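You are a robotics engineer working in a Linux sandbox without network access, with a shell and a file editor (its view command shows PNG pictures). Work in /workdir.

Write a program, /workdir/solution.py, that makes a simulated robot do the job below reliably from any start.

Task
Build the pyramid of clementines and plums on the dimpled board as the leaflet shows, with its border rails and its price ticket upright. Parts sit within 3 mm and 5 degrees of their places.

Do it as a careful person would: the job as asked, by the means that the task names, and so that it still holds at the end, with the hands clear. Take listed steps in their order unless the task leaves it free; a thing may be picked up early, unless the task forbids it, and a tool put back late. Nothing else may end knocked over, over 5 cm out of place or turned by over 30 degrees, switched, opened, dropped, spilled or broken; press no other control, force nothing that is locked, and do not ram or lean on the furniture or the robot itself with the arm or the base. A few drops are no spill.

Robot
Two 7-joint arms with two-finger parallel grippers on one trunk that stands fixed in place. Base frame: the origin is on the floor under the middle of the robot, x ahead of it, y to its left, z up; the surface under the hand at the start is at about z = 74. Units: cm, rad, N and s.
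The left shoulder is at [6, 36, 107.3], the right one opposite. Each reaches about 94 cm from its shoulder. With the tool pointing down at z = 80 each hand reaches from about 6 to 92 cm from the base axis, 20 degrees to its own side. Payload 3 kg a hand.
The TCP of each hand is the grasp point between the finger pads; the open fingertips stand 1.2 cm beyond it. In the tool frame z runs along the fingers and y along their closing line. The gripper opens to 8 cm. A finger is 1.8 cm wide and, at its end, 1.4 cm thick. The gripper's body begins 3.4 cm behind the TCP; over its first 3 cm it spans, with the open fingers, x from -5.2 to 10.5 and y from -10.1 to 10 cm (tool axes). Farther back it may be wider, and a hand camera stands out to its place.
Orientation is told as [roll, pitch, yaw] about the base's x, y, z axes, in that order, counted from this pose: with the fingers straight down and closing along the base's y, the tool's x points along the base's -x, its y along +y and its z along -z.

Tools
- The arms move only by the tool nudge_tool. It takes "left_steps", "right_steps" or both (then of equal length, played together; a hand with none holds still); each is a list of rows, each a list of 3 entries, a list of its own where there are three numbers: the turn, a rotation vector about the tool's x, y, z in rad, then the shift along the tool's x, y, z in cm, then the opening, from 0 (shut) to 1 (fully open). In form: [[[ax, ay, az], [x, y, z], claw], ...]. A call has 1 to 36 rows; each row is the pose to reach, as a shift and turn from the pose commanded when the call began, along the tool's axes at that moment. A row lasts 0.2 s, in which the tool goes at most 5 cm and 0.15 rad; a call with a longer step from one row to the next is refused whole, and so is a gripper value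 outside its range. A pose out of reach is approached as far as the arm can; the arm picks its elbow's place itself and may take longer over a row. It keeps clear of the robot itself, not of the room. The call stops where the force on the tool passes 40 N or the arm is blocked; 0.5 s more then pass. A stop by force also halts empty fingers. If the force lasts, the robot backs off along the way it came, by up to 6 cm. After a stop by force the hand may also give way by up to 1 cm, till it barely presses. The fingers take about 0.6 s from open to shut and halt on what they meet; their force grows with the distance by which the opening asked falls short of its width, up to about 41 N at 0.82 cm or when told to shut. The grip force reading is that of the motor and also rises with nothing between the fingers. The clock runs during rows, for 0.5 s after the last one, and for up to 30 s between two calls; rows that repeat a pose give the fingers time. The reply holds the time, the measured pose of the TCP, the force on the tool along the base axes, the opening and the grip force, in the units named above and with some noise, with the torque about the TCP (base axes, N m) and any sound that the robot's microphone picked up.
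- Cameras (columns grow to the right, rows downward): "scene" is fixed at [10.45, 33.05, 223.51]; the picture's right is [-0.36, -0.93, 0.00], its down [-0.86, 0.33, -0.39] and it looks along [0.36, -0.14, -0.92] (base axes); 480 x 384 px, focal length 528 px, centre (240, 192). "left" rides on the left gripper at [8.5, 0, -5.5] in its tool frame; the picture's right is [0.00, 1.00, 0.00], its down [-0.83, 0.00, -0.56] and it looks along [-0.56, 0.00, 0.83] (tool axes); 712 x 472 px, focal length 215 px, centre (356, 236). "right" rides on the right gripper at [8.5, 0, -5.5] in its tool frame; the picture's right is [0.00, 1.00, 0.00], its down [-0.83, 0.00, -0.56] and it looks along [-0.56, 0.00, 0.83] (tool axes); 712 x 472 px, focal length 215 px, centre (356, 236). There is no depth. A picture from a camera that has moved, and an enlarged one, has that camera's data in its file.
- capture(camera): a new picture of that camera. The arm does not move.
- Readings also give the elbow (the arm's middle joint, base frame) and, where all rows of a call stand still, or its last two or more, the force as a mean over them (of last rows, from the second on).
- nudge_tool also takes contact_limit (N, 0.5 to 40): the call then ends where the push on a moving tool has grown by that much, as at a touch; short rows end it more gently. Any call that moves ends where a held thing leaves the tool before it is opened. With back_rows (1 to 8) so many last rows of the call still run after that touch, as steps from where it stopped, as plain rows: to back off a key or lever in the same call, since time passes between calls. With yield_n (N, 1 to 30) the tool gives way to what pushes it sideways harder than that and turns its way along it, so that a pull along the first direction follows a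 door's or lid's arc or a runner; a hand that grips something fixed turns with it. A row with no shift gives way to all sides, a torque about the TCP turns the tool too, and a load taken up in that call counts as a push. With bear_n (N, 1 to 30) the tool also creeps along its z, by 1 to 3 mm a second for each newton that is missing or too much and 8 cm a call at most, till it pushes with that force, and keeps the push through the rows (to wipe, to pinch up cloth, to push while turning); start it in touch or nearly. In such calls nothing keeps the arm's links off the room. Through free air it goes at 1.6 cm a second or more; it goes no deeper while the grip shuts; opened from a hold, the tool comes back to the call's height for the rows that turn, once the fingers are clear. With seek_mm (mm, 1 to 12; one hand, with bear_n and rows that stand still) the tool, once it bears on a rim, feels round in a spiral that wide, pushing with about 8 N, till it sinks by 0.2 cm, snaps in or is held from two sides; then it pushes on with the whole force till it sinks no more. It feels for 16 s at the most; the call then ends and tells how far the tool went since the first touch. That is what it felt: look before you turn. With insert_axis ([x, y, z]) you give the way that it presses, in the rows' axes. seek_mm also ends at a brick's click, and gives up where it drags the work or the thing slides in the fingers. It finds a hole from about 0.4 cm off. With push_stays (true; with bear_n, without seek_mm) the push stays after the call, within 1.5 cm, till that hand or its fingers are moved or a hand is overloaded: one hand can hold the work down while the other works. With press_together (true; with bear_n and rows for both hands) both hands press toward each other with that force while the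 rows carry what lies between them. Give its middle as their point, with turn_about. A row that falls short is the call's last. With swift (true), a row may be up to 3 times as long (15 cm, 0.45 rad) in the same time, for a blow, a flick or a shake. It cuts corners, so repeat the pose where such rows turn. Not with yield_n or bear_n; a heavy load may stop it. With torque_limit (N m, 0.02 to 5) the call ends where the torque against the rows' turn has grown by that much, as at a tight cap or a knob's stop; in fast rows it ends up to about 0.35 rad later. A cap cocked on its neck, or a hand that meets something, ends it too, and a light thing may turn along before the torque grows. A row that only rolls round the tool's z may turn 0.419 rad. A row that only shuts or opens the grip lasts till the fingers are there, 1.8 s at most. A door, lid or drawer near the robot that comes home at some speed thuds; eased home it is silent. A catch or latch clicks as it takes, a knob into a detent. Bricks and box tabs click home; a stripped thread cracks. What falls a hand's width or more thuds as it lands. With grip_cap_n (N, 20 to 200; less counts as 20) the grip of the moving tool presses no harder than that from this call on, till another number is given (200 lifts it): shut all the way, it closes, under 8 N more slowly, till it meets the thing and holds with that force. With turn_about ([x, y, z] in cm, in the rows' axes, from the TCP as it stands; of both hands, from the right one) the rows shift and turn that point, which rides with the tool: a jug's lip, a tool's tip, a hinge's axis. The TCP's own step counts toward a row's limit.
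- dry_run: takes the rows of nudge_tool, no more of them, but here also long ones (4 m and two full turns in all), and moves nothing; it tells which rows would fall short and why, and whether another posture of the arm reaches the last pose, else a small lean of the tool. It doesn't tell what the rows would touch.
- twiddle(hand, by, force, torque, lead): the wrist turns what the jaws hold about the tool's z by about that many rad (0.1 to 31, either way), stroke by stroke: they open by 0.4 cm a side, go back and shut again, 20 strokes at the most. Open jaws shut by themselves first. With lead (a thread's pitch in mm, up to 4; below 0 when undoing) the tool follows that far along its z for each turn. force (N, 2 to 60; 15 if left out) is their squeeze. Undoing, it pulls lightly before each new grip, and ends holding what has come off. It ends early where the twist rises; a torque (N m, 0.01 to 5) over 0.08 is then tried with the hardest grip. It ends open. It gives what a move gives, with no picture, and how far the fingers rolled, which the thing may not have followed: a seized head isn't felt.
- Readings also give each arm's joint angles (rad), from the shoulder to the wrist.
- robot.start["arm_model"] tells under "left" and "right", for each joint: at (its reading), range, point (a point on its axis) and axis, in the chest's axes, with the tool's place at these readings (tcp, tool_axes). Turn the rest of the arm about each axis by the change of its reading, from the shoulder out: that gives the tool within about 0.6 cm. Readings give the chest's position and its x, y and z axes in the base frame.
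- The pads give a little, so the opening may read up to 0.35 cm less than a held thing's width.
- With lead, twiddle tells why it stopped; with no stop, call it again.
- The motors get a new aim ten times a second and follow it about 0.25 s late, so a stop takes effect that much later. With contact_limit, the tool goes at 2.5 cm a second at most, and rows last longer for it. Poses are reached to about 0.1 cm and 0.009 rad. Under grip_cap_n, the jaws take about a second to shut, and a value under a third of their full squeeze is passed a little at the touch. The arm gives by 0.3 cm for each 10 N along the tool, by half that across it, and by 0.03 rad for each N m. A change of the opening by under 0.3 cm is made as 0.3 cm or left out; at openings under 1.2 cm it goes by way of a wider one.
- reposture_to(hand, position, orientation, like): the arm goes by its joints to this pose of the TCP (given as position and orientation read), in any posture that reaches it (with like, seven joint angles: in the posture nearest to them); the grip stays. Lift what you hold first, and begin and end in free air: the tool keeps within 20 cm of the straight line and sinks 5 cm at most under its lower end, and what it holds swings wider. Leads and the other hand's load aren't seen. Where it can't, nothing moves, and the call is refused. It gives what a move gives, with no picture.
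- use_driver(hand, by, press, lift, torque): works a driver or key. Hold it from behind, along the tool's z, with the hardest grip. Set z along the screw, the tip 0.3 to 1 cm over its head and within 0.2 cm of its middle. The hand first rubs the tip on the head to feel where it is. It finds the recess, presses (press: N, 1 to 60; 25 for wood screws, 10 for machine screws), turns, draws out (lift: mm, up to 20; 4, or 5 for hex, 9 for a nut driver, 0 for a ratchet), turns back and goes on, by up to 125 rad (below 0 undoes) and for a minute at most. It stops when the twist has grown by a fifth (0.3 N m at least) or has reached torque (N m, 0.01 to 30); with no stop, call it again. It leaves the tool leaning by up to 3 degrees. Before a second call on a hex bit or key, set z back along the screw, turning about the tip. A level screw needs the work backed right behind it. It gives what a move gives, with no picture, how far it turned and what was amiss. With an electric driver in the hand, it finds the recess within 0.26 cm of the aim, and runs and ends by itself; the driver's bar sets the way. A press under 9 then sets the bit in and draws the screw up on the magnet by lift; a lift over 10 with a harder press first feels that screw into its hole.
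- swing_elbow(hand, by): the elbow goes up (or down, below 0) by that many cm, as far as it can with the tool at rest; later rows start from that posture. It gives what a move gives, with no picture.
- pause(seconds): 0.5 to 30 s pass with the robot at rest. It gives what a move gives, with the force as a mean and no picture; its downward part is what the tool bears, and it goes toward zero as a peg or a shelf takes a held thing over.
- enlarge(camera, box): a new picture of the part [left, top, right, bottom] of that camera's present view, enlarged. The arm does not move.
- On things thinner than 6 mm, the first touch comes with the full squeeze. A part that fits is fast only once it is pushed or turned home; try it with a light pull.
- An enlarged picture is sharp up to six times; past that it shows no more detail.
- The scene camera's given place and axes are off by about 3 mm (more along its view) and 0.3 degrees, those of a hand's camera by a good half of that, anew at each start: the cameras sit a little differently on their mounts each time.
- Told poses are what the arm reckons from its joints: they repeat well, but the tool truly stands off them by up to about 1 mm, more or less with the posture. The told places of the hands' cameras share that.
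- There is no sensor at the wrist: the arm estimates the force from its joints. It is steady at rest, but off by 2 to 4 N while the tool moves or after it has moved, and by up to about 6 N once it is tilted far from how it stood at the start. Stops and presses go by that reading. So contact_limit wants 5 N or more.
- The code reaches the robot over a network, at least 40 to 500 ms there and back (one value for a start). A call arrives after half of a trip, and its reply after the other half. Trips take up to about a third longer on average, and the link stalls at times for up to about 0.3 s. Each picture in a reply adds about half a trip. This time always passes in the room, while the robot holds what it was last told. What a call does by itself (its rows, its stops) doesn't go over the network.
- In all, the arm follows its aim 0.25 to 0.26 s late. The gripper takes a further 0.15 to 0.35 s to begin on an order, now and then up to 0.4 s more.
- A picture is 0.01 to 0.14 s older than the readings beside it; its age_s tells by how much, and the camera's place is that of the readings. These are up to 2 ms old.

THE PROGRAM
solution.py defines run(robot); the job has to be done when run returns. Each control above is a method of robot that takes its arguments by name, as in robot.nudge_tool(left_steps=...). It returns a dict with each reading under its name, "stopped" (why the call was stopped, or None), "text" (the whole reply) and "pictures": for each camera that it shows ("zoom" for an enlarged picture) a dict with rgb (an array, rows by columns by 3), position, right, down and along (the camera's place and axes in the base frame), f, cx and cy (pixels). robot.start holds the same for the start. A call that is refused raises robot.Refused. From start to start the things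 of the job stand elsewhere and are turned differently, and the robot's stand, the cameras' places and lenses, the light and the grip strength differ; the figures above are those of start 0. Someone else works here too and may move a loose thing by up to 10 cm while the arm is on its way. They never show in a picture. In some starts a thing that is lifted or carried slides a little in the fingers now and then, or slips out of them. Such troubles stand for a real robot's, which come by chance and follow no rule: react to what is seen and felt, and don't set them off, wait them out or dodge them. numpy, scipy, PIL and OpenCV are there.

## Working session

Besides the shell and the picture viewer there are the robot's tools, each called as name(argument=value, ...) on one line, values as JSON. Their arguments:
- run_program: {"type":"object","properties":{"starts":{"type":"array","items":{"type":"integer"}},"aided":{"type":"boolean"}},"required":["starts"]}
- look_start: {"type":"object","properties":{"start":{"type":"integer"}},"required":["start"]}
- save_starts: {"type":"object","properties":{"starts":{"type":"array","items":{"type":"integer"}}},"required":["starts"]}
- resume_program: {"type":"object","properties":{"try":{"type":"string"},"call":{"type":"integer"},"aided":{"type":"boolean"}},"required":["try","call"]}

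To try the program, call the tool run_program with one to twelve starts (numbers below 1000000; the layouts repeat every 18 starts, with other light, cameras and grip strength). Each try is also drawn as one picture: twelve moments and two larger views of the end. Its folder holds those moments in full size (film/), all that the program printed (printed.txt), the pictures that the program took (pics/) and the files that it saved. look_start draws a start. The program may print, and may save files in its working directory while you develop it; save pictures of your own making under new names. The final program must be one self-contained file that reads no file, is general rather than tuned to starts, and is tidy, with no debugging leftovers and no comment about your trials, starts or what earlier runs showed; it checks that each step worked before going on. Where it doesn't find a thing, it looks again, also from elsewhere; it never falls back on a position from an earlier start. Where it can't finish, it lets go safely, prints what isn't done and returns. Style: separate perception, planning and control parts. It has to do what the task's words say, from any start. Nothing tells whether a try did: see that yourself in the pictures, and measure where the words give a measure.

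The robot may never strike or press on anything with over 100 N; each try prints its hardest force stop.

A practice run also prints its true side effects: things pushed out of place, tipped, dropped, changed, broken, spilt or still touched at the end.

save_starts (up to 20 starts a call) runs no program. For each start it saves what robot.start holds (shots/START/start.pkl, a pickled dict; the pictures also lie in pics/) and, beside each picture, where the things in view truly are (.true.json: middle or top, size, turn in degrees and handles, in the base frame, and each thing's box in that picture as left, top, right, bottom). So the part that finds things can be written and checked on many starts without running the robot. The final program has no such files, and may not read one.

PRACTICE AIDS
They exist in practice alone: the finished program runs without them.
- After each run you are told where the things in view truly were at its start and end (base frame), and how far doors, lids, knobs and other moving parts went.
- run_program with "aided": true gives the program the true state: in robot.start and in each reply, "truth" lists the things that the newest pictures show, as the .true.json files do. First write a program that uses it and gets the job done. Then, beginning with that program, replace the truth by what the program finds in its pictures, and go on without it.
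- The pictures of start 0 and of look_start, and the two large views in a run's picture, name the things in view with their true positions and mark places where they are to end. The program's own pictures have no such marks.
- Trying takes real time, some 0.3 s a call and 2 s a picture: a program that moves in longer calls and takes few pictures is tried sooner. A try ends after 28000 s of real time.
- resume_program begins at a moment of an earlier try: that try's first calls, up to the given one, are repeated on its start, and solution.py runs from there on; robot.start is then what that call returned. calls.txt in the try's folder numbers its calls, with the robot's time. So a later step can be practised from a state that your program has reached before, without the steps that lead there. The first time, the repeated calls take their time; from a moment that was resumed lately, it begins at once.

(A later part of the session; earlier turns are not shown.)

```bash
cd /workdir && cat src/g_task.py
```

```text
# ======================================================================================================
# The task
# ======================================================================================================

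MOST_SETBACKS, MOST_ROUNDS = 8, 70
AIMS = [(0, 0), (0, -0.08), (0, 0.08), (0.12, 0), (-0.12, 0), (0.1, -0.15), (-0.1, 0.15), (-0.1, -0.15), (0.1, 0.15)]


class Unable(Exception):
    """The job cannot be carried on."""


class Job:
    def __init__(self, robot):
        self.arms = [Arm(robot, side) for side in (1, -1)]
        self.scene = Scene()
        self.failed, self.vacated = [], []
        self.setbacks, self.pulled, self.swivelled, self.given_up_on = 0, 0.0, False, 0

    # ---- getting about -------------------------------------------------------------------------------

    def go(self, arm, stance):
        """Goes to a stance by a free route, feeling its way where that runs close to the wall."""
        space = self.scene.space()
        load = arm.load.solids_at(arm.load.hold) if arm.load else []
        route = space.route(arm.side, arm.stance, stance, arm.gap, load)
        if route is None:
            note("no route", arm.stance, stance)
            return False
        for goal in route:
            start = arm.stance
            if space.near_wall(arm.side, start, goal, arm.gap, load):
                if not arm.move([goal], contact_limit=1.5 * TOUCH_FORCE):
                    return False
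            elif not arm.move([goal]):
                return False
        return True

    def park(self, arm):
        rest = np.array([36.0, 42.0 * arm.side, 108.0, 0, 0, 0])
        if not (arm.near(rest, 3, 0.3) or self.go(arm, rest)):
            return False
        arm.unwind()
        return True

    def travel(self, arm, stance):
        """Goes to a stance once the other arm is out of the way."""
        return all(self.park(other) for other in self.arms if other is not arm) and self.go(arm, stance)

    def bias(self, arm):
        return preference(arm.stance, self.failed)

    # ---- looking round -------------------------------------------------------------------------------

    def view_of(self, point, height=20.0, yaw=0.0):
        """A view of a point of the table, from the nearest place above it where the hand is clear of the leaflet."""
        table, arm = self.scene.table.pose, next((arm for arm in self.arms if arm.load), self.arms[int(point[1] < 0)])
        x, y, _ = table.into(point)
        x = np.clip(x - 3, -TABLE_HALF[0], table.into(self.scene.leaflet.pose.p)[0] - 8)
        stance = np.array([*table.out((x, np.clip(y, -50, 50), height)), yaw, -0.2, 0])
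        while ease(arm.side, stance[None])[0] < 1 and norm(stance[:2] - [40, 30 * arm.side]) > 2:
            stance[:2] += unit([40, 30 * arm.side] - stance[:2])
        if self.travel(arm, stance) and not arm.load:
            arm.open(FULL_GAP)
        self.still_holds(arm)
        return arm.look()

    def overview(self):
        """A view of each half of the table."""
        views = []
        for arm in self.arms:
            x, y, _ = self.scene.table.pose.out((-6, 34 * arm.side, 0))
            self.go(arm, np.array([x, y, TABLE_Z + 33, 0, -0.25, 0]))
            views.append(arm.look())
        return views

    def survey(self):
        scene, views = self.scene, []
        for x, y, z in ((38, 28, 112), (32, 36, 118), (36, 22, 122)):
            for arm in self.arms:
                arm.move([np.array([x, y * arm.side, z, 0, 0, 0.0])])
                views.append(arm.look())
            if scene.find_setting(views):
                break
        else:
            raise Unable("the table and the leaflet were not found")
        views += self.overview()
        self.search_board(scene.locate_board(views)[1].p)
        near = [view for arm in self.arms for view in self.calibrate(arm)]
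        scene.refine_setting(views + near)
        scene.discover(views)
        note("survey", scene.table.pose.p, scene.leaflet.pose.p, scene.board.pose.p, np.degrees(scene.board.pose.yaw), "missing", scene.missing())

    def calibrate(self, arm):
        """Looks at the board with the hand turned three ways, which tells how its camera sits."""
        views = []
        for yaw in np.radians((45, -30, -105)):
            x, y, _ = self.scene.board.pose.p
            self.travel(arm, np.array([x - 2, y + 3 * arm.side, TABLE_Z + 17, arm.side * yaw, 0, 0]))
            views.append(arm.look())
        calibrate(arm.camera, self.scene.board, views, self.scene.things)
        note("calibrated", arm.camera.offset[:3], np.degrees(arm.camera.offset[3:]), self.scene.board.pose.p)
        return views

    def search_board(self, around=None):
        """Looks for the board from high enough to see all of it; it may have been moved.  A held part may hide it."""
        around = self.scene.board.pose.p if around is None else around
        for x, y, height in ((0, 0, 22), (-4, 12, 20), (-4, -12, 20), (-6, 0, 28), (0, 30, 26), (0, -30, 26)):
            if self.scene.find_board(self.view_of(around + [x, y, 0], height)):
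                return
        carrier = next((arm for arm in self.arms if arm.load), None)
        if not carrier:
            raise Unable("the board was not found")
        self.set_down(carrier, self.free_spots(carrier.load))
        self.search_board(around)

    def search(self):
        """Looks for the missing parts: where one was last seen, on the board, and then all over the table."""
        scene = self.scene
        points = [scene.board.pose.p] + [scene.table.pose.out((x, y, 0)) for x, y in (
            (-12, 25), (12, 30), (12, 50), (-12, 48), (-12, -25), (12, -30), (12, -50), (-12, -48), (-20, 0))]
        if scene.last_seen is not None:
            points = [scene.last_seen] + sorted(points, key=lambda point: norm(point - scene.last_seen))
        for point in points:
            view = self.view_of(point)
            if norm((point - scene.board.pose.p)[:2]) < 12 and scene.track_board(view):
                scene.inspect([view])
            scene.track_loose(view)
            scene.discover([view])
            if not scene.missing():
                break
        self.given_up_on = scene.missing()

    def inspect(self):
        """Checks from both sides that all that was placed is still there."""
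        board = self.scene.board.pose.p
        views = [self.view_of(board + Y * aside - X * 4, 19) for aside in (8, -8)]
        if not all([self.scene.track_board(view) for view in views]):
            self.search_board()
        self.scene.inspect(views)

    # ---- taking a part -------------------------------------------------------------------------------

    def choose(self, things, target):
        """The one of the things that is easiest to bring to the target, the arm for it, and the move that takes it."""
        options = []
        for thing in sorted(things, key=lambda thing: norm(thing.pose.p - target.p)):
            for rank, arm in enumerate(sorted(self.arms, key=lambda arm: -arm.side * (thing.pose.p[1] + target.p[1] / 2))):
                move = plan_take(self.scene.space(thing), arm.side, thing, target, self.bias(arm))
                if move:
                    options.append((move.cost + rank, thing, arm, move))
                    if move.cost < 3.5:
                        break
            if options and options[-1][0] < 1.5:
                break
        return min(options, key=lambda option: option[0])[1:] if options else None

    def enter(self, arm, move):
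        """Brings the open hand to the gate of a move."""
        if not arm.near(move.gate, 2.5, 0.4) and not self.travel(arm, move.way[0]):
            return False
        arm.open(move.gap)
        if len(move.way) > 1:
            return arm.creep(move.gate, 1.5 * TOUCH_FORCE) < 0.5
        return arm.near(move.gate, 0.2, 0.02) or arm.move([move.gate])

    def leave(self, arm, move):
        for stance in move.way[::-1]:
            if not (arm.creep(stance, 2 * TOUCH_FORCE) < 1.0 if len(move.way) > 1 else arm.move([stance])):
                return

    def grip(self, arm, thing, move):
        """Goes from the gate down to a part and shuts the fingers on it; if that fails, opens them and goes back.
        Where a fingertip comes down on a tray beside a rail, the rail is taken just above that."""
        deeper = SKIM * thing.flat
        short = arm.creep(drawn_back(move.stance, -deeper)) - deeper
        if thing.kind in RAILS and short > 0.2 and arm.pose.p[2] - FINGER_TIP < TABLE_Z + TRAY_TOP + 0.2:
            note("  on a tray", short, arm.pose.p)
            arm.move([np.array([*move.stance[:2], TABLE_Z + TRAY_TOP + FINGER_TIP + 0.1, *move.stance[3:]])])
            short, move.hold = 0, arm.pose.inv() @ stance_pose(move.stance) @ move.hold
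        if short < 0.35 and arm.shut(thing):
            note("  gripped", arm.gap, arm.squeeze, arm.pose.p - move.stance[:3])
            return True
        note("  grip failed", arm.gap, arm.pose.p - move.stance[:3])
        self.failed.append(move.stance)
        if arm.gap < 0.4 * thing.width:
            self.scene.felt_nothing(thing)
        arm.open(move.gap)
        self.leave(arm, move)
        return False

    def finds(self, arm, thing):
        """Brings the thing's pose up to date from the hand's view, and tells whether it is still about there."""
        if thing.place:
            return self.scene.track_board(arm.look())
        self.scene.track_loose(arm.look(), thing, max(0.7 - 0.1 * self.setbacks, 0.4))
        return thing in self.scene.things

    def seize(self, arm, thing, move, replan):
        """Looks at the thing from close by, in case it is not quite where it was, and grips it.  replan gives a new
        move from the last one.  Returns the move that has gripped it."""
        for _ in range(3):
            note(" seize", thing.kind, show(move))
            if not self.enter(arm, move):
                self.failed.append(move.stance)
                return None
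            last, move = move, self.finds(arm, thing) and replan(move)
            if move and arm.near(move.gate, 1.2, 0.15):
                return move if self.enter(arm, move) and self.grip(arm, thing, move) else None
            if len(last.way) > 1:
                self.leave(arm, last)
            if not move:
                break
        return None

    def take(self, arm, thing, target, move):
        """Lifts a part that is to go to the target."""
        scene = self.scene
        move = self.seize(arm, thing, move,
                          lambda last: plan_take(scene.space(thing), arm.side, thing, target, self.bias(arm), last))
        if not move:
            return False
        if thing.kind in RAILS and not scene.on_board(thing):
            self.vacated.append(thing.pose)
        arm.load, thing.hold = thing, move.hold.shifted(-Y * move.hold.p[1])
        if (arm.pose @ thing.hold).R[:, 0] @ thing.pose.R[:, 0] < 0:
            thing.roll = -thing.roll % 4
        if thing.kind in FRUITS and norm(move.stance[4:]) > 0.1:
            arm.move([moved(arm.stance, 0.6 * Z)])
        self.leave(arm, move)
        return self.still_holds(arm)

    def stand_up(self, giver):
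        """A rail or the ticket that has rolled over changes hands until it is held from above.
        Returns the hand that has it last."""
        plank = giver.load
        while plank.roll:
            self.scene.track_held(plank, giver.look())
            taker = self.arms[int(giver.side > 0)]
            stance, move, roll = plan_hand_over(giver.side, plank)
            note(" hand over", plank.roll, roll, show(move))
            arrived = self.travel(giver, stance)
            if not (self.still_holds(giver) and arrived and self.go(taker, move.way[0])):
                break
            taker.open(move.gap)
            if not (taker.move([move.gate]) and self.grip(taker, Thing(plank.kind, plank.pose, roll), move)):
                taker.move([move.way[0]])
                self.still_holds(giver)
                break
            giver.open(plank.width + 2.0)
            giver.move([drawn_back(stance, 20)])
            giver.load, taker.load, plank.hold, plank.roll, giver = None, plank, move.hold, roll, taker
        return giver

    def drag(self, arm, move, end):
        """Draws what the fingers have gripped over the table, lets go and rises.  Returns the hand's motion."""
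        start = arm.pose
        arm.creep(end, 2.5 * TOUCH_FORCE)
        motion = arm.pose @ start.inv()
        arm.open(min(move.gap, arm.gap + 2.0))
        arm.move([moved(arm.stance, Z * APPROACH)])
        return motion

    def still_holds(self, arm):
        if arm.load and not arm.holds(arm.load):
            arm.load.pose = arm.pose @ arm.load.hold
            self.scene.forget(arm.load)
            arm.load = None
            arm.wait(2.0)
        return bool(arm.load)

    # ---- putting a part down -------------------------------------------------------------------------

    def line_up(self, arm, goal):
        """Holds the part right above a pose on the board, as the camera sees both.  Returns the move that puts it there."""
        scene, thing, seen = self.scene, arm.load, False
        for looks in range(7):
            bias, slack = preference(arm.stance, weight=4 if seen else 1), 4 if thing.kind in FRUITS else max(looks - 1, 1)
            move = plan_put(scene.space(), arm.side, thing, thing.hold, scene.board.pose @ goal, bias)
            if not move or seen and arm.near(move.gate, 0.25 * slack, 0.01 * slack):
                return move
            note(" put", goal.p, show(move))
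            arrived = arm.move([move.gate]) if arm.near(move.gate, 1.0, 0.1) else self.travel(arm, move.gate)
            if not self.still_holds(arm):
                return None
            if arrived:
                view = arm.look()
                seen = scene.track_held(thing, view) or thing.kind in FRUITS
                if not scene.track_board(view):
                    seen = False
                    self.search_board()
                    if not arm.load:
                        return None
        return None

    def lower(self, arm, move, place):
        """Lowers the part from the gate, and tells whether it has gone into its place."""
        thing = arm.load
        arm.move([moved(move.gate, -0.3 * Z)])
        short = arm.creep(move.stance, speed=CREEP_SPEED / (1 if thing.kind in FRUITS else 2))
        if short > 0.15: note("  lowered", arm.pose.p - move.stance[:3])
        if not self.still_holds(arm) or short > 0.4:
            return False
        if thing.kind in FRUITS:
            return True
        view = arm.look()
        if not (self.scene.track_held(thing, view) and self.scene.track_board(view)):
            return False
        distance, angle = place.miss(self.scene.board, thing.pose)
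        note("  seated", ((self.scene.board.pose @ place.pose).inv() @ thing.pose).p, np.degrees(angle))
        return distance < 0.6 and angle < np.radians(3)

    def let_go(self, arm, gap):
        arm.load.pose, arm.load.hold, arm.load = arm.pose @ arm.load.hold, None, None
        arm.open(gap)

    def steady(self, arm, ticket):
        """The ticket may tip over within the play of its slot.  Almost shut about its top, the fingers bring it upright
        and keep it so while they rise.  Returns the view from above it."""
        stance, gap = arm.stance, arm.gap
        for _ in range(3):
            arm.creep(stance)
            arm.open(2 * ticket.width)
            arm.creep(drawn_back(stance, 2.2))
            arm.open(gap)
            arm.move([drawn_back(stance, APPROACH)])
            view = arm.look()
            self.scene.track_board(view)
            seen = self.scene.seen_at(ticket.place, [view], ticket)[0]
            note("  lean", np.degrees(seen.pose.tilt))
            if seen.pose.tilt < np.radians(3):
                break
        return view

    def put(self, arm, place):
        """Puts the held part in its place, and looks whether it stays there.  It may still be held if that fails."""
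        scene, thing, first_hold = self.scene, arm.load, arm.load.hold
        for aside in AIMS[:2] if thing.kind in FRUITS else AIMS:
            move = self.line_up(arm, place.pose @ Pose((*aside, 0)))
            if not move or any(aside) and (first_hold.inv() @ thing.hold).tilt > 0.3:
                return False
            if self.lower(arm, move, place):
                break
            if not arm.load:
                return False
            arm.move([moved(arm.stance, Z * (move.gate[2] - arm.pose.p[2]))])
            if not self.still_holds(arm):
                return False
        else:
            return False
        self.let_go(arm, move.gap)
        scene.seat(thing, place)
        if thing.kind == "ticket":
            view = self.steady(arm, thing)
        else:
            arm.move([drawn_back(arm.stance, APPROACH)])
            view = arm.look()
            scene.track_board(view)
        if not scene.sits(place, [view], thing):
            scene.forget(thing)
        return thing in scene.things

    def set_down(self, arm, poses):
        """Puts the held part down at the first of the poses that can be reached; failing that, right below the hand."""
        thing = arm.load
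        for pose in poses:
            move = plan_put(self.scene.space(), arm.side, thing, thing.hold, pose, preference(arm.stance))
            if move and self.travel(arm, move.gate):
                goal = move.stance
                break
            if not self.still_holds(arm):
                return
        else:
            goal = moved(arm.stance, Z * (TABLE_Z + FINGER_TIP - arm.pose.p[2]))
        arm.creep(goal)
        if self.still_holds(arm):
            self.let_go(arm, thing.width + 1.0)
            arm.move([drawn_back(arm.stance, APPROACH)])

    def free_spots(self, thing):
        """Poses for a part at the spots that rails were taken from and that are still free, the roomiest first."""
        def room(spot):
            return min(Thing(thing.kind, spot, thing.roll).gap_to(other) for other in self.scene.things if other is not thing)

        spots = [Pose(spot.p + Z * FRUIT_R * (thing.kind in FRUITS), spot.R) for spot in self.vacated]
        return sorted((spot for spot in spots if room(spot) > 0.7), key=room, reverse=True)

    # ---- building ------------------------------------------------------------------------------------

    def make_room(self):
        """The hand is too wide to work close to the leaflet, so the board is drawn a little away from it by its
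        nearest rail.  A part that it would hem in is moved first.  Tells whether anything had to be done."""
        scene = self.scene
        pull = plan_pull(scene.table, scene.leaflet, scene.board, scene.empty(PLACES), LONGEST_PULL - self.pulled)
        handles = [rail for rail in scene.placed() if rail.kind in RAILS and (rail.pose.p - scene.board.pose.p) @ unit(pull) > 7]
        if not handles:
            return False
        note("pull", pull)
        after = Thing("board", scene.board.pose.shifted(pull))

        def hemmed_in(thing):
            return thing.gap_to(after) < min(0.6 if thing.kind in FRUITS else 2.2, thing.gap_to(scene.board) - 0.3)

        for thing in filter(hemmed_in, scene.loose()):
            spots = [spot for spot in self.free_spots(thing) if not hemmed_in(Thing(thing.kind, spot, thing.roll))]
            if spots:
                choice = self.choose([thing], spots[0])
                if choice and self.take(choice[1], thing, spots[0], choice[2]):
                    self.set_down(choice[1], spots)
                return True
        self.draw_board(handles[0], pull)
        return True

    def draw_board(self, rail, pull):
        scene = self.scene
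        choice = self.choose([rail], rail.pose)
        if not choice:
            return
        _, arm, move = choice
        move = self.seize(arm, rail, move, lambda _: plan_take(scene.space(rail), arm.side, rail, rail.pose, self.bias(arm)))
        if move:
            shift = (self.drag(arm, move, moved(arm.stance, pull)).out(rail.pose.p) - rail.pose.p) * [1, 1, 0]
            self.pulled += norm(shift)
            scene.move_board(scene.board.pose.shifted(shift))
        if not scene.track_board(arm.look()):
            self.search_board()

    def swivel(self, ticket, holder):
        """Gets the ticket's holder a little way off the wall.  Tells whether there was a way to try that."""
        def plan(arm):
            return plan_swivel(self.scene.space(ticket, holder), arm.side, ticket, holder, self.bias(arm))

        arm = self.arms[int(ticket.pose.p[1] < 0)]
        move = plan(arm)
        if not move:
            return False
        move = self.seize(arm, ticket, move, lambda _: plan(arm))
        if move:
            self.swivelled = True
            self.drag(arm, move, move.end)
            end = arm.pose @ move.hold
            yaw = ticket.pose.yaw + wrap(end.yaw - ticket.pose.yaw, np.pi)
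            carry(ticket, [holder], Pose.level(*end.p[:2], ticket.pose.p[2], yaw))
            self.finds(arm, ticket)
        return True

    def slide(self, plank, target):
        """Draws a flat ticket or a rail to where it can be taken.  Tells whether there was a way to try that."""
        scene, arm = self.scene, self.arms[int(plank.pose.p[1] < 0)]
        view = self.view_of(plank.pose.p + 3 * X, 18)
        on_tray = functools.partial(tray_share, view, things=scene.things)
        plan = plan_slide if plank.flat else functools.partial(plan_sweep, target=target)
        move = plan(scene.space(plank), arm.side, plank, on_tray, self.bias(arm))
        if not move or not self.enter(arm, move):
            return False
        note(" slide", move.stance, move.end - move.stance)
        if arm.creep(moved(move.stance, -Z * 2 * SKIM), speed=CREEP_SPEED / 2) > 0.2:
            arm.wipe(move.end - move.stance)
        arm.move([moved(arm.stance, Z * APPROACH)])
        scene.forget(plank)
        scene.last_seen, self.failed = arm.pose.p, []
        return True

    def free_ticket(self, ticket, target, choice):
        """Moves a ticket that is hard to take where it is.  Tells whether that was tried."""
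        hard = not choice or choice[2].cost > 6
        if ticket.flat:
            return (hard or ticket.pose.tilt > 0.1 or len(self.failed) > 1) and self.slide(ticket, target)
        return hard and not self.swivelled and any(self.swivel(ticket, holder) for holder in self.scene.holders_of(ticket))

    def next_place(self):
        """The nearest empty place of the first step that is not complete."""
        for step in STEPS:
            if self.scene.empty(step):
                return min(self.scene.empty(step), key=lambda place: self.scene.board.pose.out(place.pose.p)[0])
        return None

    def fill(self, place):
        """Brings a part to a place.  One that has come to lie on the board is taken before any other.
        Parts that seem out of reach are looked for anew; a rail that still does so, or keeps eluding the grip, is moved."""
        scene, target = self.scene, self.scene.board.pose @ place.pose
        things = scene.loose(place.kind)
        if not things:
            raise Unable("no %s was found" % place.kind)
        choice = self.choose([thing for thing in things if scene.on_board(thing)], target) or self.choose(things, target)
        if place.kind == "ticket" and self.free_ticket(things[0], target, choice):
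            return False
        if place.kind in RAILS and (len(self.failed) > 2 or not choice and self.setbacks > 1):
            if any(self.slide(rail, target) for rail in (choice[:1] if choice else things)):
                return False
        if not choice:
            for thing in things:
                scene.forget(thing)
            return False
        thing, arm, move = choice
        if not self.take(arm, thing, target, move):
            return False
        origin, arm = thing.pose, self.stand_up(arm)
        if arm.load and not thing.roll and self.put(arm, place):
            return True
        if arm.load:
            self.failed.append(move.stance)
            self.set_down(arm, [origin] + self.free_spots(thing))
            self.inspect()
        return False

    def build(self):
        scene = self.scene
        for _ in range(MOST_ROUNDS):
            checkpoint(self)
            place = self.next_place()
            if scene.missing() > self.given_up_on or place and not scene.loose(place.kind):
                self.search()
                place = self.next_place()
            if not place:
                self.inspect()
                if not self.next_place():
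                    return
            elif self.setbacks < 5 and self.make_room() or not self.fill(place):
                self.setbacks += 1
                if self.setbacks > MOST_SETBACKS:
                    raise Unable("the %s could not be put in its place" % place.kind)
                if len(self.failed) > 1:
                    for arm in self.arms:
                        self.park(arm)
            else:
                self.setbacks, self.failed = 0, []
        raise Unable("parts keep leaving their places")

    def finish(self):
        """Lets go of anything that is still held, and takes the hands away."""
        for arm in self.arms:
            if arm.load:
                self.set_down(arm, self.free_spots(arm.load))
            if self.scene.leaflet and self.park(arm):
                arm.open(FULL_GAP)


def run(robot):
    job = Job(robot)
    try:
        if not restore(job):
            job.survey()
        job.build()
        print("The pyramid is built.")
    except (Unable, robot.Refused) as reason:
        left = ", ".join(place.kind for place in job.scene.empty(PLACES))
        print("Not finished: %s.  Still to be placed: %s." % (reason, left))
    finally:
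        job.finish()
```

```bash
cd /workdir && ls runs/068_start370 | head -30; ls runs | tail -30; cat src/a_model.py
```

```text
calls.txt
film
film.png
log.txt
looks.pkl
pics
printed.txt
solution.py
state_025.pkl
state_042.pkl
state_054.pkl
state_071.pkl
state_080.pkl
state_100.pkl
state_129.pkl
state_145.pkl
state_160.pkl
state_175.pkl
state_192.pkl
state_207.pkl
state_223.pkl
state_238.pkl
state_254.pkl
state_270.pkl
state_284.pkl
state_300.pkl
state_314.pkl
state_330.pkl
state_346.pkl
state_368.pkl
063_start350
063_start351
063_start352
064_start343
065_start343
066_start349
067_start353
067_start354
067_start355
067_start356
067_start357
067_start358
067_start359
067_start360
067_start361
067_start362
067_start365
067_start367
068_start363
068_start364
068_start366
068_start368
068_start369
068_start370
068_start379
068_start381
068_start382
068_start384
068_start386
068_start397
"""Builds the fruit pyramid of the leaflet: green rails, white rails, nine clementines, four plums,
one clementine and the price ticket.  Lengths are in cm, angles in rad, places in the base frame."""
import contextlib
import functools
import itertools

import cv2
import numpy as np
from scipy.ndimage import gaussian_filter1d
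from scipy.optimize import least_squares
from scipy.signal import find_peaks
from scipy.sparse.csgraph import dijkstra
from scipy.spatial.transform import Rotation

# ======================================================================================================
# Model: poses, the shapes of the things and of the hand
# ======================================================================================================

X, Y, Z = np.eye(3)
FINGERS_DOWN = np.diag([-1.0, 1.0, -1.0])


def turn(vector):
    return Rotation.from_rotvec(vector).as_matrix()


def rotation_vector(axes):
    return Rotation.from_matrix(axes).as_rotvec()


def unit(v):
    return v / (np.linalg.norm(v, axis=-1, keepdims=True) + 1e-12)


def norm(v):
    return np.linalg.norm(v, axis=-1)


def ramp(x, zero, one):
    return np.clip((x - zero) / (one - zero), 0.0, 1.0)


def wrap(angle, period=2 * np.pi):
    return (angle + period / 2) % period - period / 2


class Pose:
    def __init__(self, p=(0, 0, 0), axes=None):
        self.p = np.array(p, float)
        self.R = np.eye(3) if axes is None else 1.5 * axes - 0.5 * axes @ axes.T @ axes  # kept orthonormal

    @staticmethod
    def level(x, y, z, yaw=0.0):
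        return Pose((x, y, z), turn(Z * yaw))

    def __matmul__(self, other):
        return Pose(self.R @ other.p + self.p, self.R @ other.R)

    def inv(self):
        return Pose(-self.R.T @ self.p, self.R.T)

    def out(self, points):
        return np.asarray(points, float) @ self.R.T + self.p

    def into(self, points):
        return (np.asarray(points, float) - self.p) @ self.R

    def shifted(self, shift):
        return Pose(self.p + shift, self.R)

    def changed(self, twist):
        """Shifted by twist[:3] and turned by twist[3:], both along its own axes."""
        return self @ Pose(twist[:3], turn(twist[3:]))

    def levelled(self):
        return Pose.level(*self.p, self.yaw)

    @property
    def yaw(self):
        return float(np.arctan2(self.R[1, 0], self.R[0, 0]))

    @property
    def tilt(self):
        return float(np.arccos(np.clip(self.R[2, 2], -1, 1)))


@functools.lru_cache(None)
def unit_wire(*counts):
    edges = [np.roll(np.stack(np.broadcast_arrays(np.linspace(-1, 1, count), a, b), 1), axis, 1)
             for axis, count in enumerate(counts) for a in (-1, 1) for b in (-1, 1)]
    return np.unique(np.concatenate(edges), axis=0)


class Box:
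    def __init__(self, pose, half):
        self.pose, self.half = pose, np.array(half, float)

    @staticmethod
    def span(x, y, z):
        low, high = np.array([sorted(x), sorted(y), sorted(z)], float).T
        return Box(Pose((low + high) / 2), (high - low) / 2)

    def placed(self, pose):
        return Box(pose @ self.pose, self.half)

    def wire(self, step):
        """Points along the twelve edges."""
        return self.pose.out(self.half * unit_wire(*(2 * self.half / step + 2).astype(int)))

    def probes(self, step=999):
        """Points, and a radius, that stand for the solid where it pokes into another.  A sheet does so with its edges."""
        return self.wire(min(step, 2.0) if self.half.min() < 0.3 else step), 0

    def distance(self, points):
        x, y, z = np.moveaxis(np.abs(self.pose.into(points)) - self.half, -1, 0)
        outside = np.sqrt(np.maximum(x, 0) ** 2 + np.maximum(y, 0) ** 2 + np.maximum(z, 0) ** 2)
        return outside + np.minimum(np.maximum(np.maximum(x, y), z), 0)

    def hides(self, eye, points, grow):
        start, half = self.pose.into(eye), self.half + grow
        ray = self.pose.into(points) - start
        ray = np.where(np.abs(ray) < 1e-9, 1e-9, ray)
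        a, b = (-half - start) / ray, (half - start) / ray
        enter, leave = np.minimum(a, b).max(-1), np.maximum(a, b).min(-1)
        return (enter < leave) & (enter < 1) & (leave > 0)


class Ball:
    def __init__(self, centre, radius):
        self.centre, self.radius = np.array(centre, float), radius

    def placed(self, pose):
        return Ball(pose.out(self.centre), self.radius)

    def probes(self, step=None):
        return self.centre[None], self.radius

    def distance(self, points):
        return norm(points - self.centre) - self.radius

    def hides(self, eye, points, grow):
        ray = points - eye
        t = np.clip((ray @ (self.centre - eye)) / (ray * ray).sum(-1), 0, 1)
        return norm(eye + ray * t[..., None] - self.centre) < self.radius + grow


TABLE_Z = 74.0
TABLE_HALF, TABLE_THICK = (24.5, 60.0), 2.2
FRUIT_R = 2.47

# The board's frame: on the table under the middle dimple, x along the slot, y away from the slot.
BOARD_X, BOARD_Y, BOARD_TOP = (-11.2, 11.2), (-13.8, 11.2), 2.2
DIMPLE_PITCH, DIMPLE_R = 5.6, 1.28
PEG_AT, PEG_R, PEG_TOP = 9.4, 0.4, 5.5
SLOT_Y, SLOT_HALF, SLOT_BLOCK_HALF, SLOT_TOP, SLOT_FLOOR = -12.8, (4.07, 0.23), (4.8, 0.8), 3.4, 2.4

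# A rail's, the ticket's and its holder's frame: in the middle of the foot, x along the length.
RAIL_HALF, RAIL_BODY, RAIL_SIDE, RAIL_TOP, HOLE_R = 10.6, 8.3, 1.0, 2.8, 0.46
TICKET_HALF, TICKET_TOP, TICKET_FOOT, TICKET_LEAN = (4.0, 0.17), 5.0, 0.6, 0.1
TEXT_LINES, BLANK_LINES = (2.05, 3.9), (0.6, 1.1, 3.0, 4.7)
HOLDER_HALF, HOLDER_TOP, TRAY_TOP = (5.0, 2.0), 1.5, 1.2

# The leaflet's frame: in the middle of its front foot, x towards the wall.
LEAFLET_HALF, LEAFLET_SLANT, LEAFLET_LEAN, LEAFLET_DEPTH = 21.05, 30.3, np.radians(20), 14.6
LEAFLET_FACE = Pose((0, 0, 0.2), turn(Y * LEAFLET_LEAN))

FRUITS = ("clementine", "plum")
RAILS = ("green rail", "white rail")
WIDTH = {"green rail": 2 * RAIL_SIDE, "white rail": 2 * RAIL_SIDE, "ticket": 2 * TICKET_HALF[1],
         "clementine": 2 * FRUIT_R, "plum": 2 * FRUIT_R}
HEIGHT = {"green rail": RAIL_TOP, "white rail": RAIL_TOP, "ticket": TICKET_TOP}
DIMPLES = DIMPLE_PITCH * np.array(list(itertools.product((-1, 0, 1), repeat=2)), float)
PEGS = PEG_AT * np.array(list(itertools.product((-1, 1), repeat=2)), float)


def both(half):
    return -half, half


def rail_solids(tab):
    return [Box.span(both(RAIL_BODY), both(RAIL_SIDE), (0, RAIL_TOP)), Box.span(both(RAIL_HALF), both(RAIL_SIDE), tab)]


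SOLIDS = {
    "table": [],
    "board": [Box.span(BOARD_X, BOARD_Y, (0, BOARD_TOP)),
              Box.span(both(SLOT_BLOCK_HALF[0]), SLOT_Y + np.array(both(SLOT_BLOCK_HALF[1])), (0, SLOT_TOP))]
    + [Box(Pose((x, y, PEG_TOP / 2)), (PEG_R, PEG_R, PEG_TOP / 2)) for x, y in PEGS],
    "green rail": rail_solids((0, RAIL_TOP / 2)),
    "white rail": rail_solids((RAIL_TOP / 2, RAIL_TOP)),
    "ticket": [Box.span(both(TICKET_HALF[0]), both(TICKET_HALF[1]), (0, TICKET_TOP))],
    "holder": [Box.span(both(HOLDER_HALF[0]), both(HOLDER_HALF[1]), (0, HOLDER_TOP))],
    "leaflet": [Box.span((0, 0.5), both(LEAFLET_HALF), (0, LEAFLET_SLANT)).placed(LEAFLET_FACE),
                Box.span((7.0, LEAFLET_DEPTH), both(13.0), (0, 18.5))],
    "clementine": [Ball((0, 0, 0), FRUIT_R)],
    "plum": [Ball((0, 0, 0), FRUIT_R)],
}


def height_of(kind, roll):
    """How high a rail or the ticket is once it has rolled over by so many quarter turns."""
    return (WIDTH if roll % 2 else HEIGHT)[kind]


def rolled(kind, roll):
    """From the upright frame to the frame of the foot that it has then."""
    return Pose(Z * height_of(kind, roll) / 2, turn(X * roll * np.pi / 2)) @ Pose(-Z * HEIGHT[kind] / 2)


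class Thing:
    """It may sit in a place, or have a hold: its pose in a tool's frame.  One that has fallen may have a roll."""

    def __init__(self, kind, pose, roll=0):
        self.kind, self.pose, self.roll = kind, pose, roll
        self.place = self.hold = None

    @property
    def width(self):
        return height_of(self.kind, self.roll + 1)

    @property
    def height(self):
        return height_of(self.kind, self.roll)

    @property
    def flat(self):
        return self.kind == "ticket" and self.roll % 2 == 1

    def solids_at(self, pose):
        return [solid.placed(pose @ rolled(self.kind, self.roll) if self.roll else pose) for solid in SOLIDS[self.kind]]

    @property
    def solids(self):
        return self.solids_at(self.pose)

    def gap_to(self, other):
        return min(solid.distance(points).min() - radius
                   for points, radius in (own.probes(1.0) for own in self.solids) for solid in other.solids)


def solids_of(things, but=None):
    return [solid for thing in things if thing is not but for solid in thing.solids]


class Place:
    """Where a part belongs, in the board's frame."""

    def __init__(self, kind, pose):
        self.kind, self.pose = kind, pose

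    def miss(self, board, pose):
        """By what distance and angle a part at a pose is off this place; either of its ends may lie either way."""
        off = (board.pose @ self.pose).inv() @ pose
        return norm(off.p), 0.0 if self.kind in FRUITS else max(off.tilt, abs(wrap(off.yaw, np.pi)))


def leaflet_steps():
    """The places of each step of the leaflet, in its order.  The clementines beside the middles of the rails come
    first, since the fingers need the corners empty for them."""
    first = BOARD_TOP + np.sqrt(FRUIT_R ** 2 - DIMPLE_R ** 2)
    rise = np.sqrt((2 * FRUIT_R) ** 2 - DIMPLE_PITCH ** 2 / 2)
    pockets = itertools.product(both(DIMPLE_PITCH / 2), repeat=2)
    return [[Place("green rail", Pose((0, y, BOARD_TOP))) for y in both(PEG_AT)],
            [Place("white rail", Pose.level(x, 0, BOARD_TOP, np.pi / 2)) for x in both(PEG_AT)],
            [Place("clementine", Pose((x, y, first))) for x, y in DIMPLES if (x == 0) != (y == 0)],
            [Place("clementine", Pose((x, y, first))) for x, y in DIMPLES if (x == 0) == (y == 0)],
            [Place("plum", Pose((x, y, first + rise))) for x, y in pockets],
            [Place("clementine", Pose((0, 0, first + 2 * rise)))],
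            [Place("ticket", Pose((0, SLOT_Y, SLOT_FLOOR)))]]


STEPS = leaflet_steps()
PLACES = [place for step in STEPS for place in step]

# The hand, in the tool frame, and the arm.
CAMERA_MOUNT = Pose((8.5, 0, -5.47), np.array([[0, 1, 0], [-0.8268, 0, -0.5625], [-0.5625, 0, 0.8268]]).T)
FULL_GAP, FINGER_TIP, NEAREST_SEEN = 8.0, 1.25, 3.15
HAND_BODY = [Box.span(both(2.1), both(9.4), (-4.3, -3.3)), Box.span(both(2.2), both(10.1), (-11.0, -4.2))]
HAND_OUTLINE = Box.span(both(2.1), both(10.1), (-11.0, -4.0))
HAND_FITTINGS = [Box.span(both(1.6), both(9.3), (-13.6, -11.0)), Box.span((-5.3, 0), both(1.8), (-8.2, -4.3)),
                 Box.span((0, 8.0), both(0.7), (-10.0, -6.6)),
                 Box.span(both(1.7), both(1.3), (-2.5, 0.05)).placed(CAMERA_MOUNT)]
SHOULDER = np.array([6.0, 36.0, 107.3])
WRIST_BACK, WRIST_ASIDE, STRETCH, WRIST_TURN = 20.7, 8.8, (23.0, 71.0), np.radians((-197, 107))


def finger_solids(gap):
    """The fingers in the tool frame: the pad, and the shank that leads outwards from it."""
    parts = []
    for side in (-1, 1):
        inner = gap / 2
        parts.append(Box.span(both(0.9), (side * inner, side * (inner + 1.4)), (-0.6, FINGER_TIP)))
        knee = Pose((0, side * (inner + 1.4), 0.2), turn(X * side * 0.42))
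        parts.append(Box.span(both(1.05), (0, -side * 1.1), (-3.7, 0)).placed(knee))
    return parts
```

```bash
cd /workdir && cat src/f_control.py; cat dev/ends.py; cat dev/measure.py; cat dev/lean.py
```

```text
# ======================================================================================================
# Control: moving one arm
# ======================================================================================================

ROW_TIME, ROWS_PER_CALL = 0.2, 30
TRAVEL_SPEED, CREEP_SPEED = 9.0, 2.4
TOUCH_FORCE, LEAST_SQUEEZE, GENTLE_GRIP, FULL_GRIP = 8.0, 1.5, 20, 200
FRUIT_PINCH, EDGE_PINCH = 0.58, 0.54
MOST_WINDING = 0.5


class Arm:
    def __init__(self, robot, side):
        self.robot, self.side, self.name = robot, side, "left" if side > 0 else "right"
        self.read(robot.start)
        self.camera, self.opening, self.load, self.first_joints = Camera(), 1.0, None, self.joints

    def read(self, reply):
        axes = Rotation.from_euler("xyz", reply[self.name + "_orientation"]).as_matrix() @ FINGERS_DOWN
        self.pose, self.gap = Pose(reply[self.name + "_position"], axes), reply[self.name + "_finger_gap"]
        self.squeeze, self.joints = reply[self.name + "_finger_force"], np.array(reply[self.name + "_joint angles"])

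    @property
    def stance(self):
        return stance_of(self.side, self.pose)

    def near(self, stance, distance=0.5, angle=0.05):
        off = self.stance - stance
        return norm(off[:3]) < distance and norm(off[3:]) < angle

    def send(self, poses, **options):
        """Plays rows to these poses and tells whether they ran to their end."""
        steps = [self.pose.inv() @ pose for pose in poses]
        rows = [[rotation_vector(step.R).tolist(), step.p.tolist(), self.opening] for step in steps]
        reply = self.robot.nudge_tool(**{self.name + "_steps": rows}, **options)
        self.read(reply)
        trace(self, reply, poses[-1])
        if reply["stopped"]:
            self.wait(1.5)
        return not reply["stopped"]

    def wait(self, seconds):
        self.read(self.robot.pause(seconds=seconds))

    def unwind(self):
        """In the course of its moves the arm may swing its elbow round, which costs it reach.  In free air, this gives
        it a posture like its first one again."""
        if np.abs(self.joints - self.first_joints)[[2, 4]].max() > MOST_WINDING:
            orientation = Rotation.from_matrix(self.pose.R @ FINGERS_DOWN).as_euler("xyz")
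            note("  unwind", self.name, self.joints)
            with contextlib.suppress(self.robot.Refused):
                self.read(self.robot.reposture_to(hand=self.name, position=self.pose.p.tolist(),
                                                  orientation=orientation.tolist(), like=self.first_joints.tolist()))

    def move(self, stances, **options):
        """Goes through the stances in straight lines, slowing down at each, and tells whether it got there."""
        rows, here = [], self.stance
        for stance in stances:
            count = len(between(here, stance, TRAVEL_SPEED * ROW_TIME, 0.085)) + 1
            shares = np.arange(1, count + 1) / count
            rows += list(here + np.outer(shares ** 2 * (3 - 2 * shares), stance - here))
            here = stance
        for part in np.array_split(np.array(rows), -(-len(rows) // ROWS_PER_CALL)):
            if not self.send([stance_pose(row) for row in part], **options) or not self.near(part[-1], 1.5, 0.1):
                return False
        return True

    def creep(self, stance, limit=TOUCH_FORCE, speed=CREEP_SPEED):
        """Goes to a stance close by, ever more slowly, and stops at a touch.  Returns by how much it fell short."""
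        here = self.stance
        count = len(between(here, stance, speed * ROW_TIME / 1.5, 0.025))
        rows = here + np.outer(np.sin(np.arange(1, count + 1) / count * np.pi / 2), stance - here)
        for part in np.array_split(rows, -(-count // ROWS_PER_CALL)):
            if not self.send([stance_pose(row) for row in part], contact_limit=limit):
                break
        return norm(self.pose.p - stance[:3])

    def wipe(self, change):
        """Slowly changes the stance by so much, while the fingertips bear on what they touch."""
        count = len(between(0 * change, change, CREEP_SPEED * ROW_TIME / 1.5, 0.04))
        rows = self.stance + np.outer(np.clip(np.arange(-2, count + 1) / count, 0, 1), change)
        self.send([stance_pose(row) for row in rows], bear_n=0.75 * TOUCH_FORCE)

    def open(self, gap, cap=FULL_GRIP):
        """Drives the fingers to a gap; under a low cap on their force they go slowly."""
        gap = min(gap, FULL_GAP)
        if abs(self.opening * FULL_GAP - gap) > 0.01:
            self.opening = gap / FULL_GAP
            self.send([self.pose], grip_cap_n=cap)

    def shut(self, thing):
        """Grips a part, and tells whether it is there.  In the shut jaws fruit would bruise and a ticket held by its
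        edges might buckle, so these are only pinched."""
        if thing.kind in FRUITS:
            self.open(thing.width - FRUIT_PINCH, GENTLE_GRIP)
        else:
            self.open(thing.width - EDGE_PINCH if thing.flat else 0.0)
        if not self.holds(thing):
            self.wait(1.0)
        return self.holds(thing)

    def holds(self, thing):
        return 0.4 * thing.width < self.gap < thing.width + 0.35 and self.squeeze > LEAST_SQUEEZE

    def look(self):
        if self.load:
            self.load.pose = self.pose @ self.load.hold
        picture = self.robot.capture(camera=self.name)["pictures"][self.name]
        return View(picture, self.camera, self.pose, self.gap)
import sys,glob; sys.path.insert(0,'/workdir/dev')
from cap import captures
from PIL import Image, ImageDraw
runs=sorted(glob.glob('/workdir/runs/%s_start*'%sys.argv[1])); k=int(sys.argv[2]) if len(sys.argv)>2 else -1
w,h=400,330
W=Image.new('RGB',(w*4,h*((len(runs)+3)//4)))
for i,r in enumerate(runs):
    C=captures(r); n=sorted(C)[k]
    im=Image.open(C[n]+'.png').convert('RGB').rotate(180).crop((106,50,606,462)).resize((w,h),Image.LANCZOS)
    ImageDraw.Draw(im).text((5,5),r.split('_')[-1],fill=(255,255,0)); W.paste(im,(w*(i%4),h*(i//4)))
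W.save('/tmp/a.png')
exec(open('/workdir/dev/load.py').read())
import sys,re; sys.path.insert(0,'/workdir/dev')
from cap import captures
def note(*a): pass
def measure(run,bx,by,yaw):
    C=captures(run); ns=sorted(C)[-3:]
    B=Pose.level(bx,by,TABLE_Z,np.radians(yaw))@Pose((0,1.3,0))
    views=[]
    for n in ns:
        cam=Camera(); v=pic(C[n],cam,8.0 if n!=ns[0] else 2.2)
        px=v.image.reshape(-1,3)
        board=Thing('board',B); parts=[Thing(p.kind,B@p.pose) for p in PLACES]
        tab=Thing('table',Pose((bx+8,by,TABLE_Z)))
        try: set_balance(v,tab)
        except Exception: pass
        s=fit(board,[v],parts+[board],(0.5,0.5,0.3,0.01,0.01,0.03),riders=[p for p in parts if p.kind!='ticket'])
        v.told=B@board.pose.inv()@v.told
        views.append(v)
    parts=[Thing(p.kind,B@p.pose) for p in PLACES]; board=Thing('board',B); best=[]
    for lean in (0,-.05,.05,-.1,.1):
        t=Thing('ticket',B@PLACES[-1].pose@Pose(axes=turn(X*lean)))
        s=fit(t,views,parts[:-1]+[board],(0.2,0.1,0.2,0.1,0.03,0.03))
        best.append((s[0]*np.sqrt(colour_share(t,views,parts[:-1]+[board])),s[0],t))
    _,s,t=max(best,key=lambda b:b[0]); off=(B@PLACES[-1].pose).inv()@t.pose
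    mid=off.out(Z*2.5)-Z*2.5
    return 'ticket middle off %s = %.1f mm, turn %s deg, support %.2f'%(mid,10*norm(mid),np.degrees(rotation_vector(off.R)).round(1),s)
for a in sys.argv[2:]:
    st,bx,by,yaw=a.split(','); run='/workdir/runs/%s_start%s'%(sys.argv[1],st)
    L=open(run+'/calls.txt').read().split('\n')
    print(st,measure(run,float(bx),float(by),float(yaw)),'pauses',[l.split()[0] for l in L if 'pause' in l],flush=True)
exec(open('/workdir/dev/load.py').read())
import sys,re; sys.path.insert(0,'/workdir/dev')
from cap import captures
def note(*a): pass
def views_of(run,bx,by,yaw,k=3):
    C=captures(run); ns=sorted(C)[-k:]
    B=Pose.level(bx,by,TABLE_Z,np.radians(yaw))@Pose((0,1.3,0)); views=[]
    for n in ns:
        cam=Camera(); v=pic(C[n],cam,8.0 if n in ns[-2:] else 2.2)
        board=Thing('board',B); parts=[Thing(p.kind,B@p.pose) for p in PLACES]
        set_balance(v,Thing('table',Pose((bx+8,by,TABLE_Z))))
        fit(board,[v],parts+[board],(0.5,0.5,0.3,0.01,0.01,0.03),riders=[p for p in parts if p.kind!='ticket'])
        v.told=B@board.pose.inv()@v.told; views.append(v)
    return B,views
if __name__=='__main__':
    rows=[]
    for a in sys.argv[2:]:
        st,bx,by,yaw=a.split(','); B,views=views_of('/workdir/runs/%s_start%s'%(sys.argv[1],st),*map(float,(bx,by,yaw)))
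        T=B@PLACES[-1].pose; row=[]
        for v in views:
            # the plane of the ticket's top, rectified: 100 px per cm across, 25 along
            xs,ys=np.meshgrid(np.linspace(-5,5,250),np.linspace(-0.9,0.9,180))
            P=T.out(np.stack([xs,ys,0*xs+5],-1)); im=(255*(v.sample(v.rgb.astype(np.float32),v.project(P))/255.)**0.55).astype(np.uint8)
            for y in both(0.17): im[int(round(89.5+y*100)),::6]=(255,0,0)
            for y in both(0.17+5*np.tan(np.radians(5))): im[int(round(89.5+y*100)),::6]=(0,255,255)
            for x in both(4): im[::6,int(round(124.5+x*25))]=(255,0,0)
            im[-2:]=255; im[:,-2:]=255; row.append(im)
        cv2.putText(row[0],st,(4,16),0,0.5,(255,255,0),1); rows.append(np.hstack(row))
    if len(rows)%2: rows.append(0*rows[0])
    Image.fromarray(np.hstack([np.vstack(rows[0::2]),np.vstack(rows[1::2])])).save('/tmp/a.png')
```

```bash
cd /workdir && sed -n 338,350p runs/068_start370/calls.txt | cut -c1-400; cat dev/hooks.py; grep -h "lowered" runs/06[3-8]*/log.txt | wc -l; grep -c lowered runs/06[3-8]*/log.txt
```

```text
338 804.8 s nudge_tool
339 806.4 s nudge_tool
340 813.3 s nudge_tool
341 813.7 s capture
342 815.2 s nudge_tool
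343 819.0 s nudge_tool
344 821.2 s nudge_tool
345 822.9 s nudge_tool
346 823.2 s capture
347 829.4 s nudge_tool
348 831.2 s nudge_tool
349 832.6 s nudge_tool
350 833.0 s capture


# ---- development hooks ----
import pickle as _pk, os as _os
np.set_printoptions(precision=2, suppress=True, linewidth=250)
_S = {"t": 0.0, "n": 0}
RESTORE = None
def note(*a):
    print("[%d %.0f]" % (_S["n"], _S["t"]), *[round(float(x), 2) if isinstance(x, (float, np.floating)) else x for x in a])
def show(m):
    return "%s yaw %d lean %s gap %.1f hold %s cost %.2f" % (m.stance[:3], np.degrees(m.stance[3]), np.degrees(m.stance[4:]).round(), m.gap, m.hold.p, m.cost)
def trace(arm, reply, goal):
    _S["t"] = reply["t"]
    extra = [l for l in reply["text"].split("\n") if any(w in l for w in ("reach", "ound", "heard"))]
    if reply["stopped"] or extra:
        note("   !", arm.name, (reply["stopped"] or "").replace("the force on the tool ", "").split("hand): ")[-1][:60], [e[:160] for e in extra], "off", arm.pose.p - goal.p, "F", reply[arm.name+"_contact_force"], "gap", arm.gap)
_M = {1: [], -1: []}
def mounts(arm, view):
    m = CAMERA_MOUNT.inv() @ arm.pose.inv() @ view.told
    _M[arm.side].append([*(arm.pose.inv() @ view.told).p, *np.degrees(rotation_vector(m.R))])
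def checkpoint(job):
    T = job.scene.things
    d = dict(table=(job.scene.table.pose.p, job.scene.table.pose.R), cams=[(a.camera.offset, a.camera.balance) for a in job.arms],
             things=[(t.kind, t.pose.p, t.pose.R, PLACES.index(t.place) if t.place else None) for t in T], n=_S["n"], t=_S["t"],
             rolls=[t.roll for t in T], vac=[(v.p, v.R) for v in job.vacated], pulled=job.pulled, last=job.scene.last_seen)
    _pk.dump(d, open("state_%03d.pkl" % _S["n"], "wb"))
    note("== placed", len(job.scene.placed()), "setbacks", job.setbacks, "missing", job.scene.missing(), "q", *[a.joints[[0, 2, 4]].round(1) for a in job.arms])
def restore(job):
    if not RESTORE:
        return False
    d = _pk.loads(RESTORE); s = job.scene
    _S["n"] = d["n"]
    s.table = Thing("table", Pose(*d["table"])); s.things = []
    for k, p, R, pl in d["things"]:
        t = Thing(k, Pose(p, R)); t.place = None if pl is None else PLACES[pl]; s.things.append(t)
    for t, r in zip(s.things, d.get("rolls", [])): t.roll = r
    s.leaflet = [t for t in s.things if t.kind == "leaflet"][0]; s.board = [t for t in s.things if t.kind == "board"][0]
    job.vacated = [Pose(*v) for v in d.get("vac", [])]; job.pulled = d.get("pulled", 0); s.last_seen = d.get("last")
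    for a, (o, b) in zip(job.arms, d["cams"]):
        a.camera.offset, a.camera.balance = o, b
        a.opening = a.gap / 8
    return True
class _Counted:
    def __init__(s, r): s.r = r; s.start = r.start; s.Refused = r.Refused
    def __getattr__(s, k):
        f = getattr(s.r, k)
        def g(**kw):
            _S["n"] += 1
            return f(**kw)
        return g
_run = run
def run(robot):
    import sys
    out = sys.stdout; sys.stdout = open("log.txt", "w", buffering=1)
    try:
        _run(_Counted(robot))
        for k in _M:
            if _M[k]: print("mount", np.median(_M[k], 0), np.std(_M[k], 0))
    finally:
        sys.stdout.close(); sys.stdout = out
        L = open("log.txt").read().split("\n")
        print("\n".join([l[:90] for l in L if any(w in l for w in ("lost", "no route"))][:3] + [l[:100] for l in L if l.startswith(("Not", "The"))]))

    print("SUMMARY", _S["n"], "calls", round(_S["t"]), "s")
_look, _init = Arm.look, Job.__init__
_J = []
def _job_init(self, robot):
    _init(self, robot); _J.append(self)
def _dump_look(arm):
    view = _look(arm); s = _J[-1].scene
    if s.board:
        d = dict(table=(s.table.pose.p, s.table.pose.R), cams=[(a.camera.offset, a.camera.balance) for a in _J[-1].arms], n=_S["n"], arm=arm.name, gap=arm.gap,
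                 things=[(t.kind, t.pose.p, t.pose.R, PLACES.index(t.place) if t.place else None) for t in s.things],
                 rolls=[t.roll for t in s.things], last=s.last_seen, holds=[t.hold and (t.hold.p, t.hold.R) for t in s.things])
        with open("looks.pkl", "ab") as f: _pk.dump(d, f)
    return view
Arm.look, Job.__init__ = _dump_look, _job_init
8
runs/066_start349/log.txt:0
runs/067_start353/log.txt:1
runs/067_start354/log.txt:0
runs/067_start355/log.txt:0
runs/067_start356/log.txt:0
runs/067_start357/log.txt:0
runs/067_start358/log.txt:0
runs/067_start359/log.txt:0
runs/067_start360/log.txt:2
runs/067_start361/log.txt:1
runs/067_start362/log.txt:1
runs/067_start365/log.txt:0
runs/067_start367/log.txt:0
runs/068_start363/log.txt:0
runs/068_start364/log.txt:0
runs/068_start366/log.txt:0
runs/068_start368/log.txt:0
runs/068_start369/log.txt:0
runs/068_start370/log.txt:2
runs/068_start379/log.txt:0
runs/068_start381/log.txt:0
runs/068_start382/log.txt:0
runs/068_start384/log.txt:0
runs/068_start386/log.txt:1
runs/068_start397/log.txt:0
```

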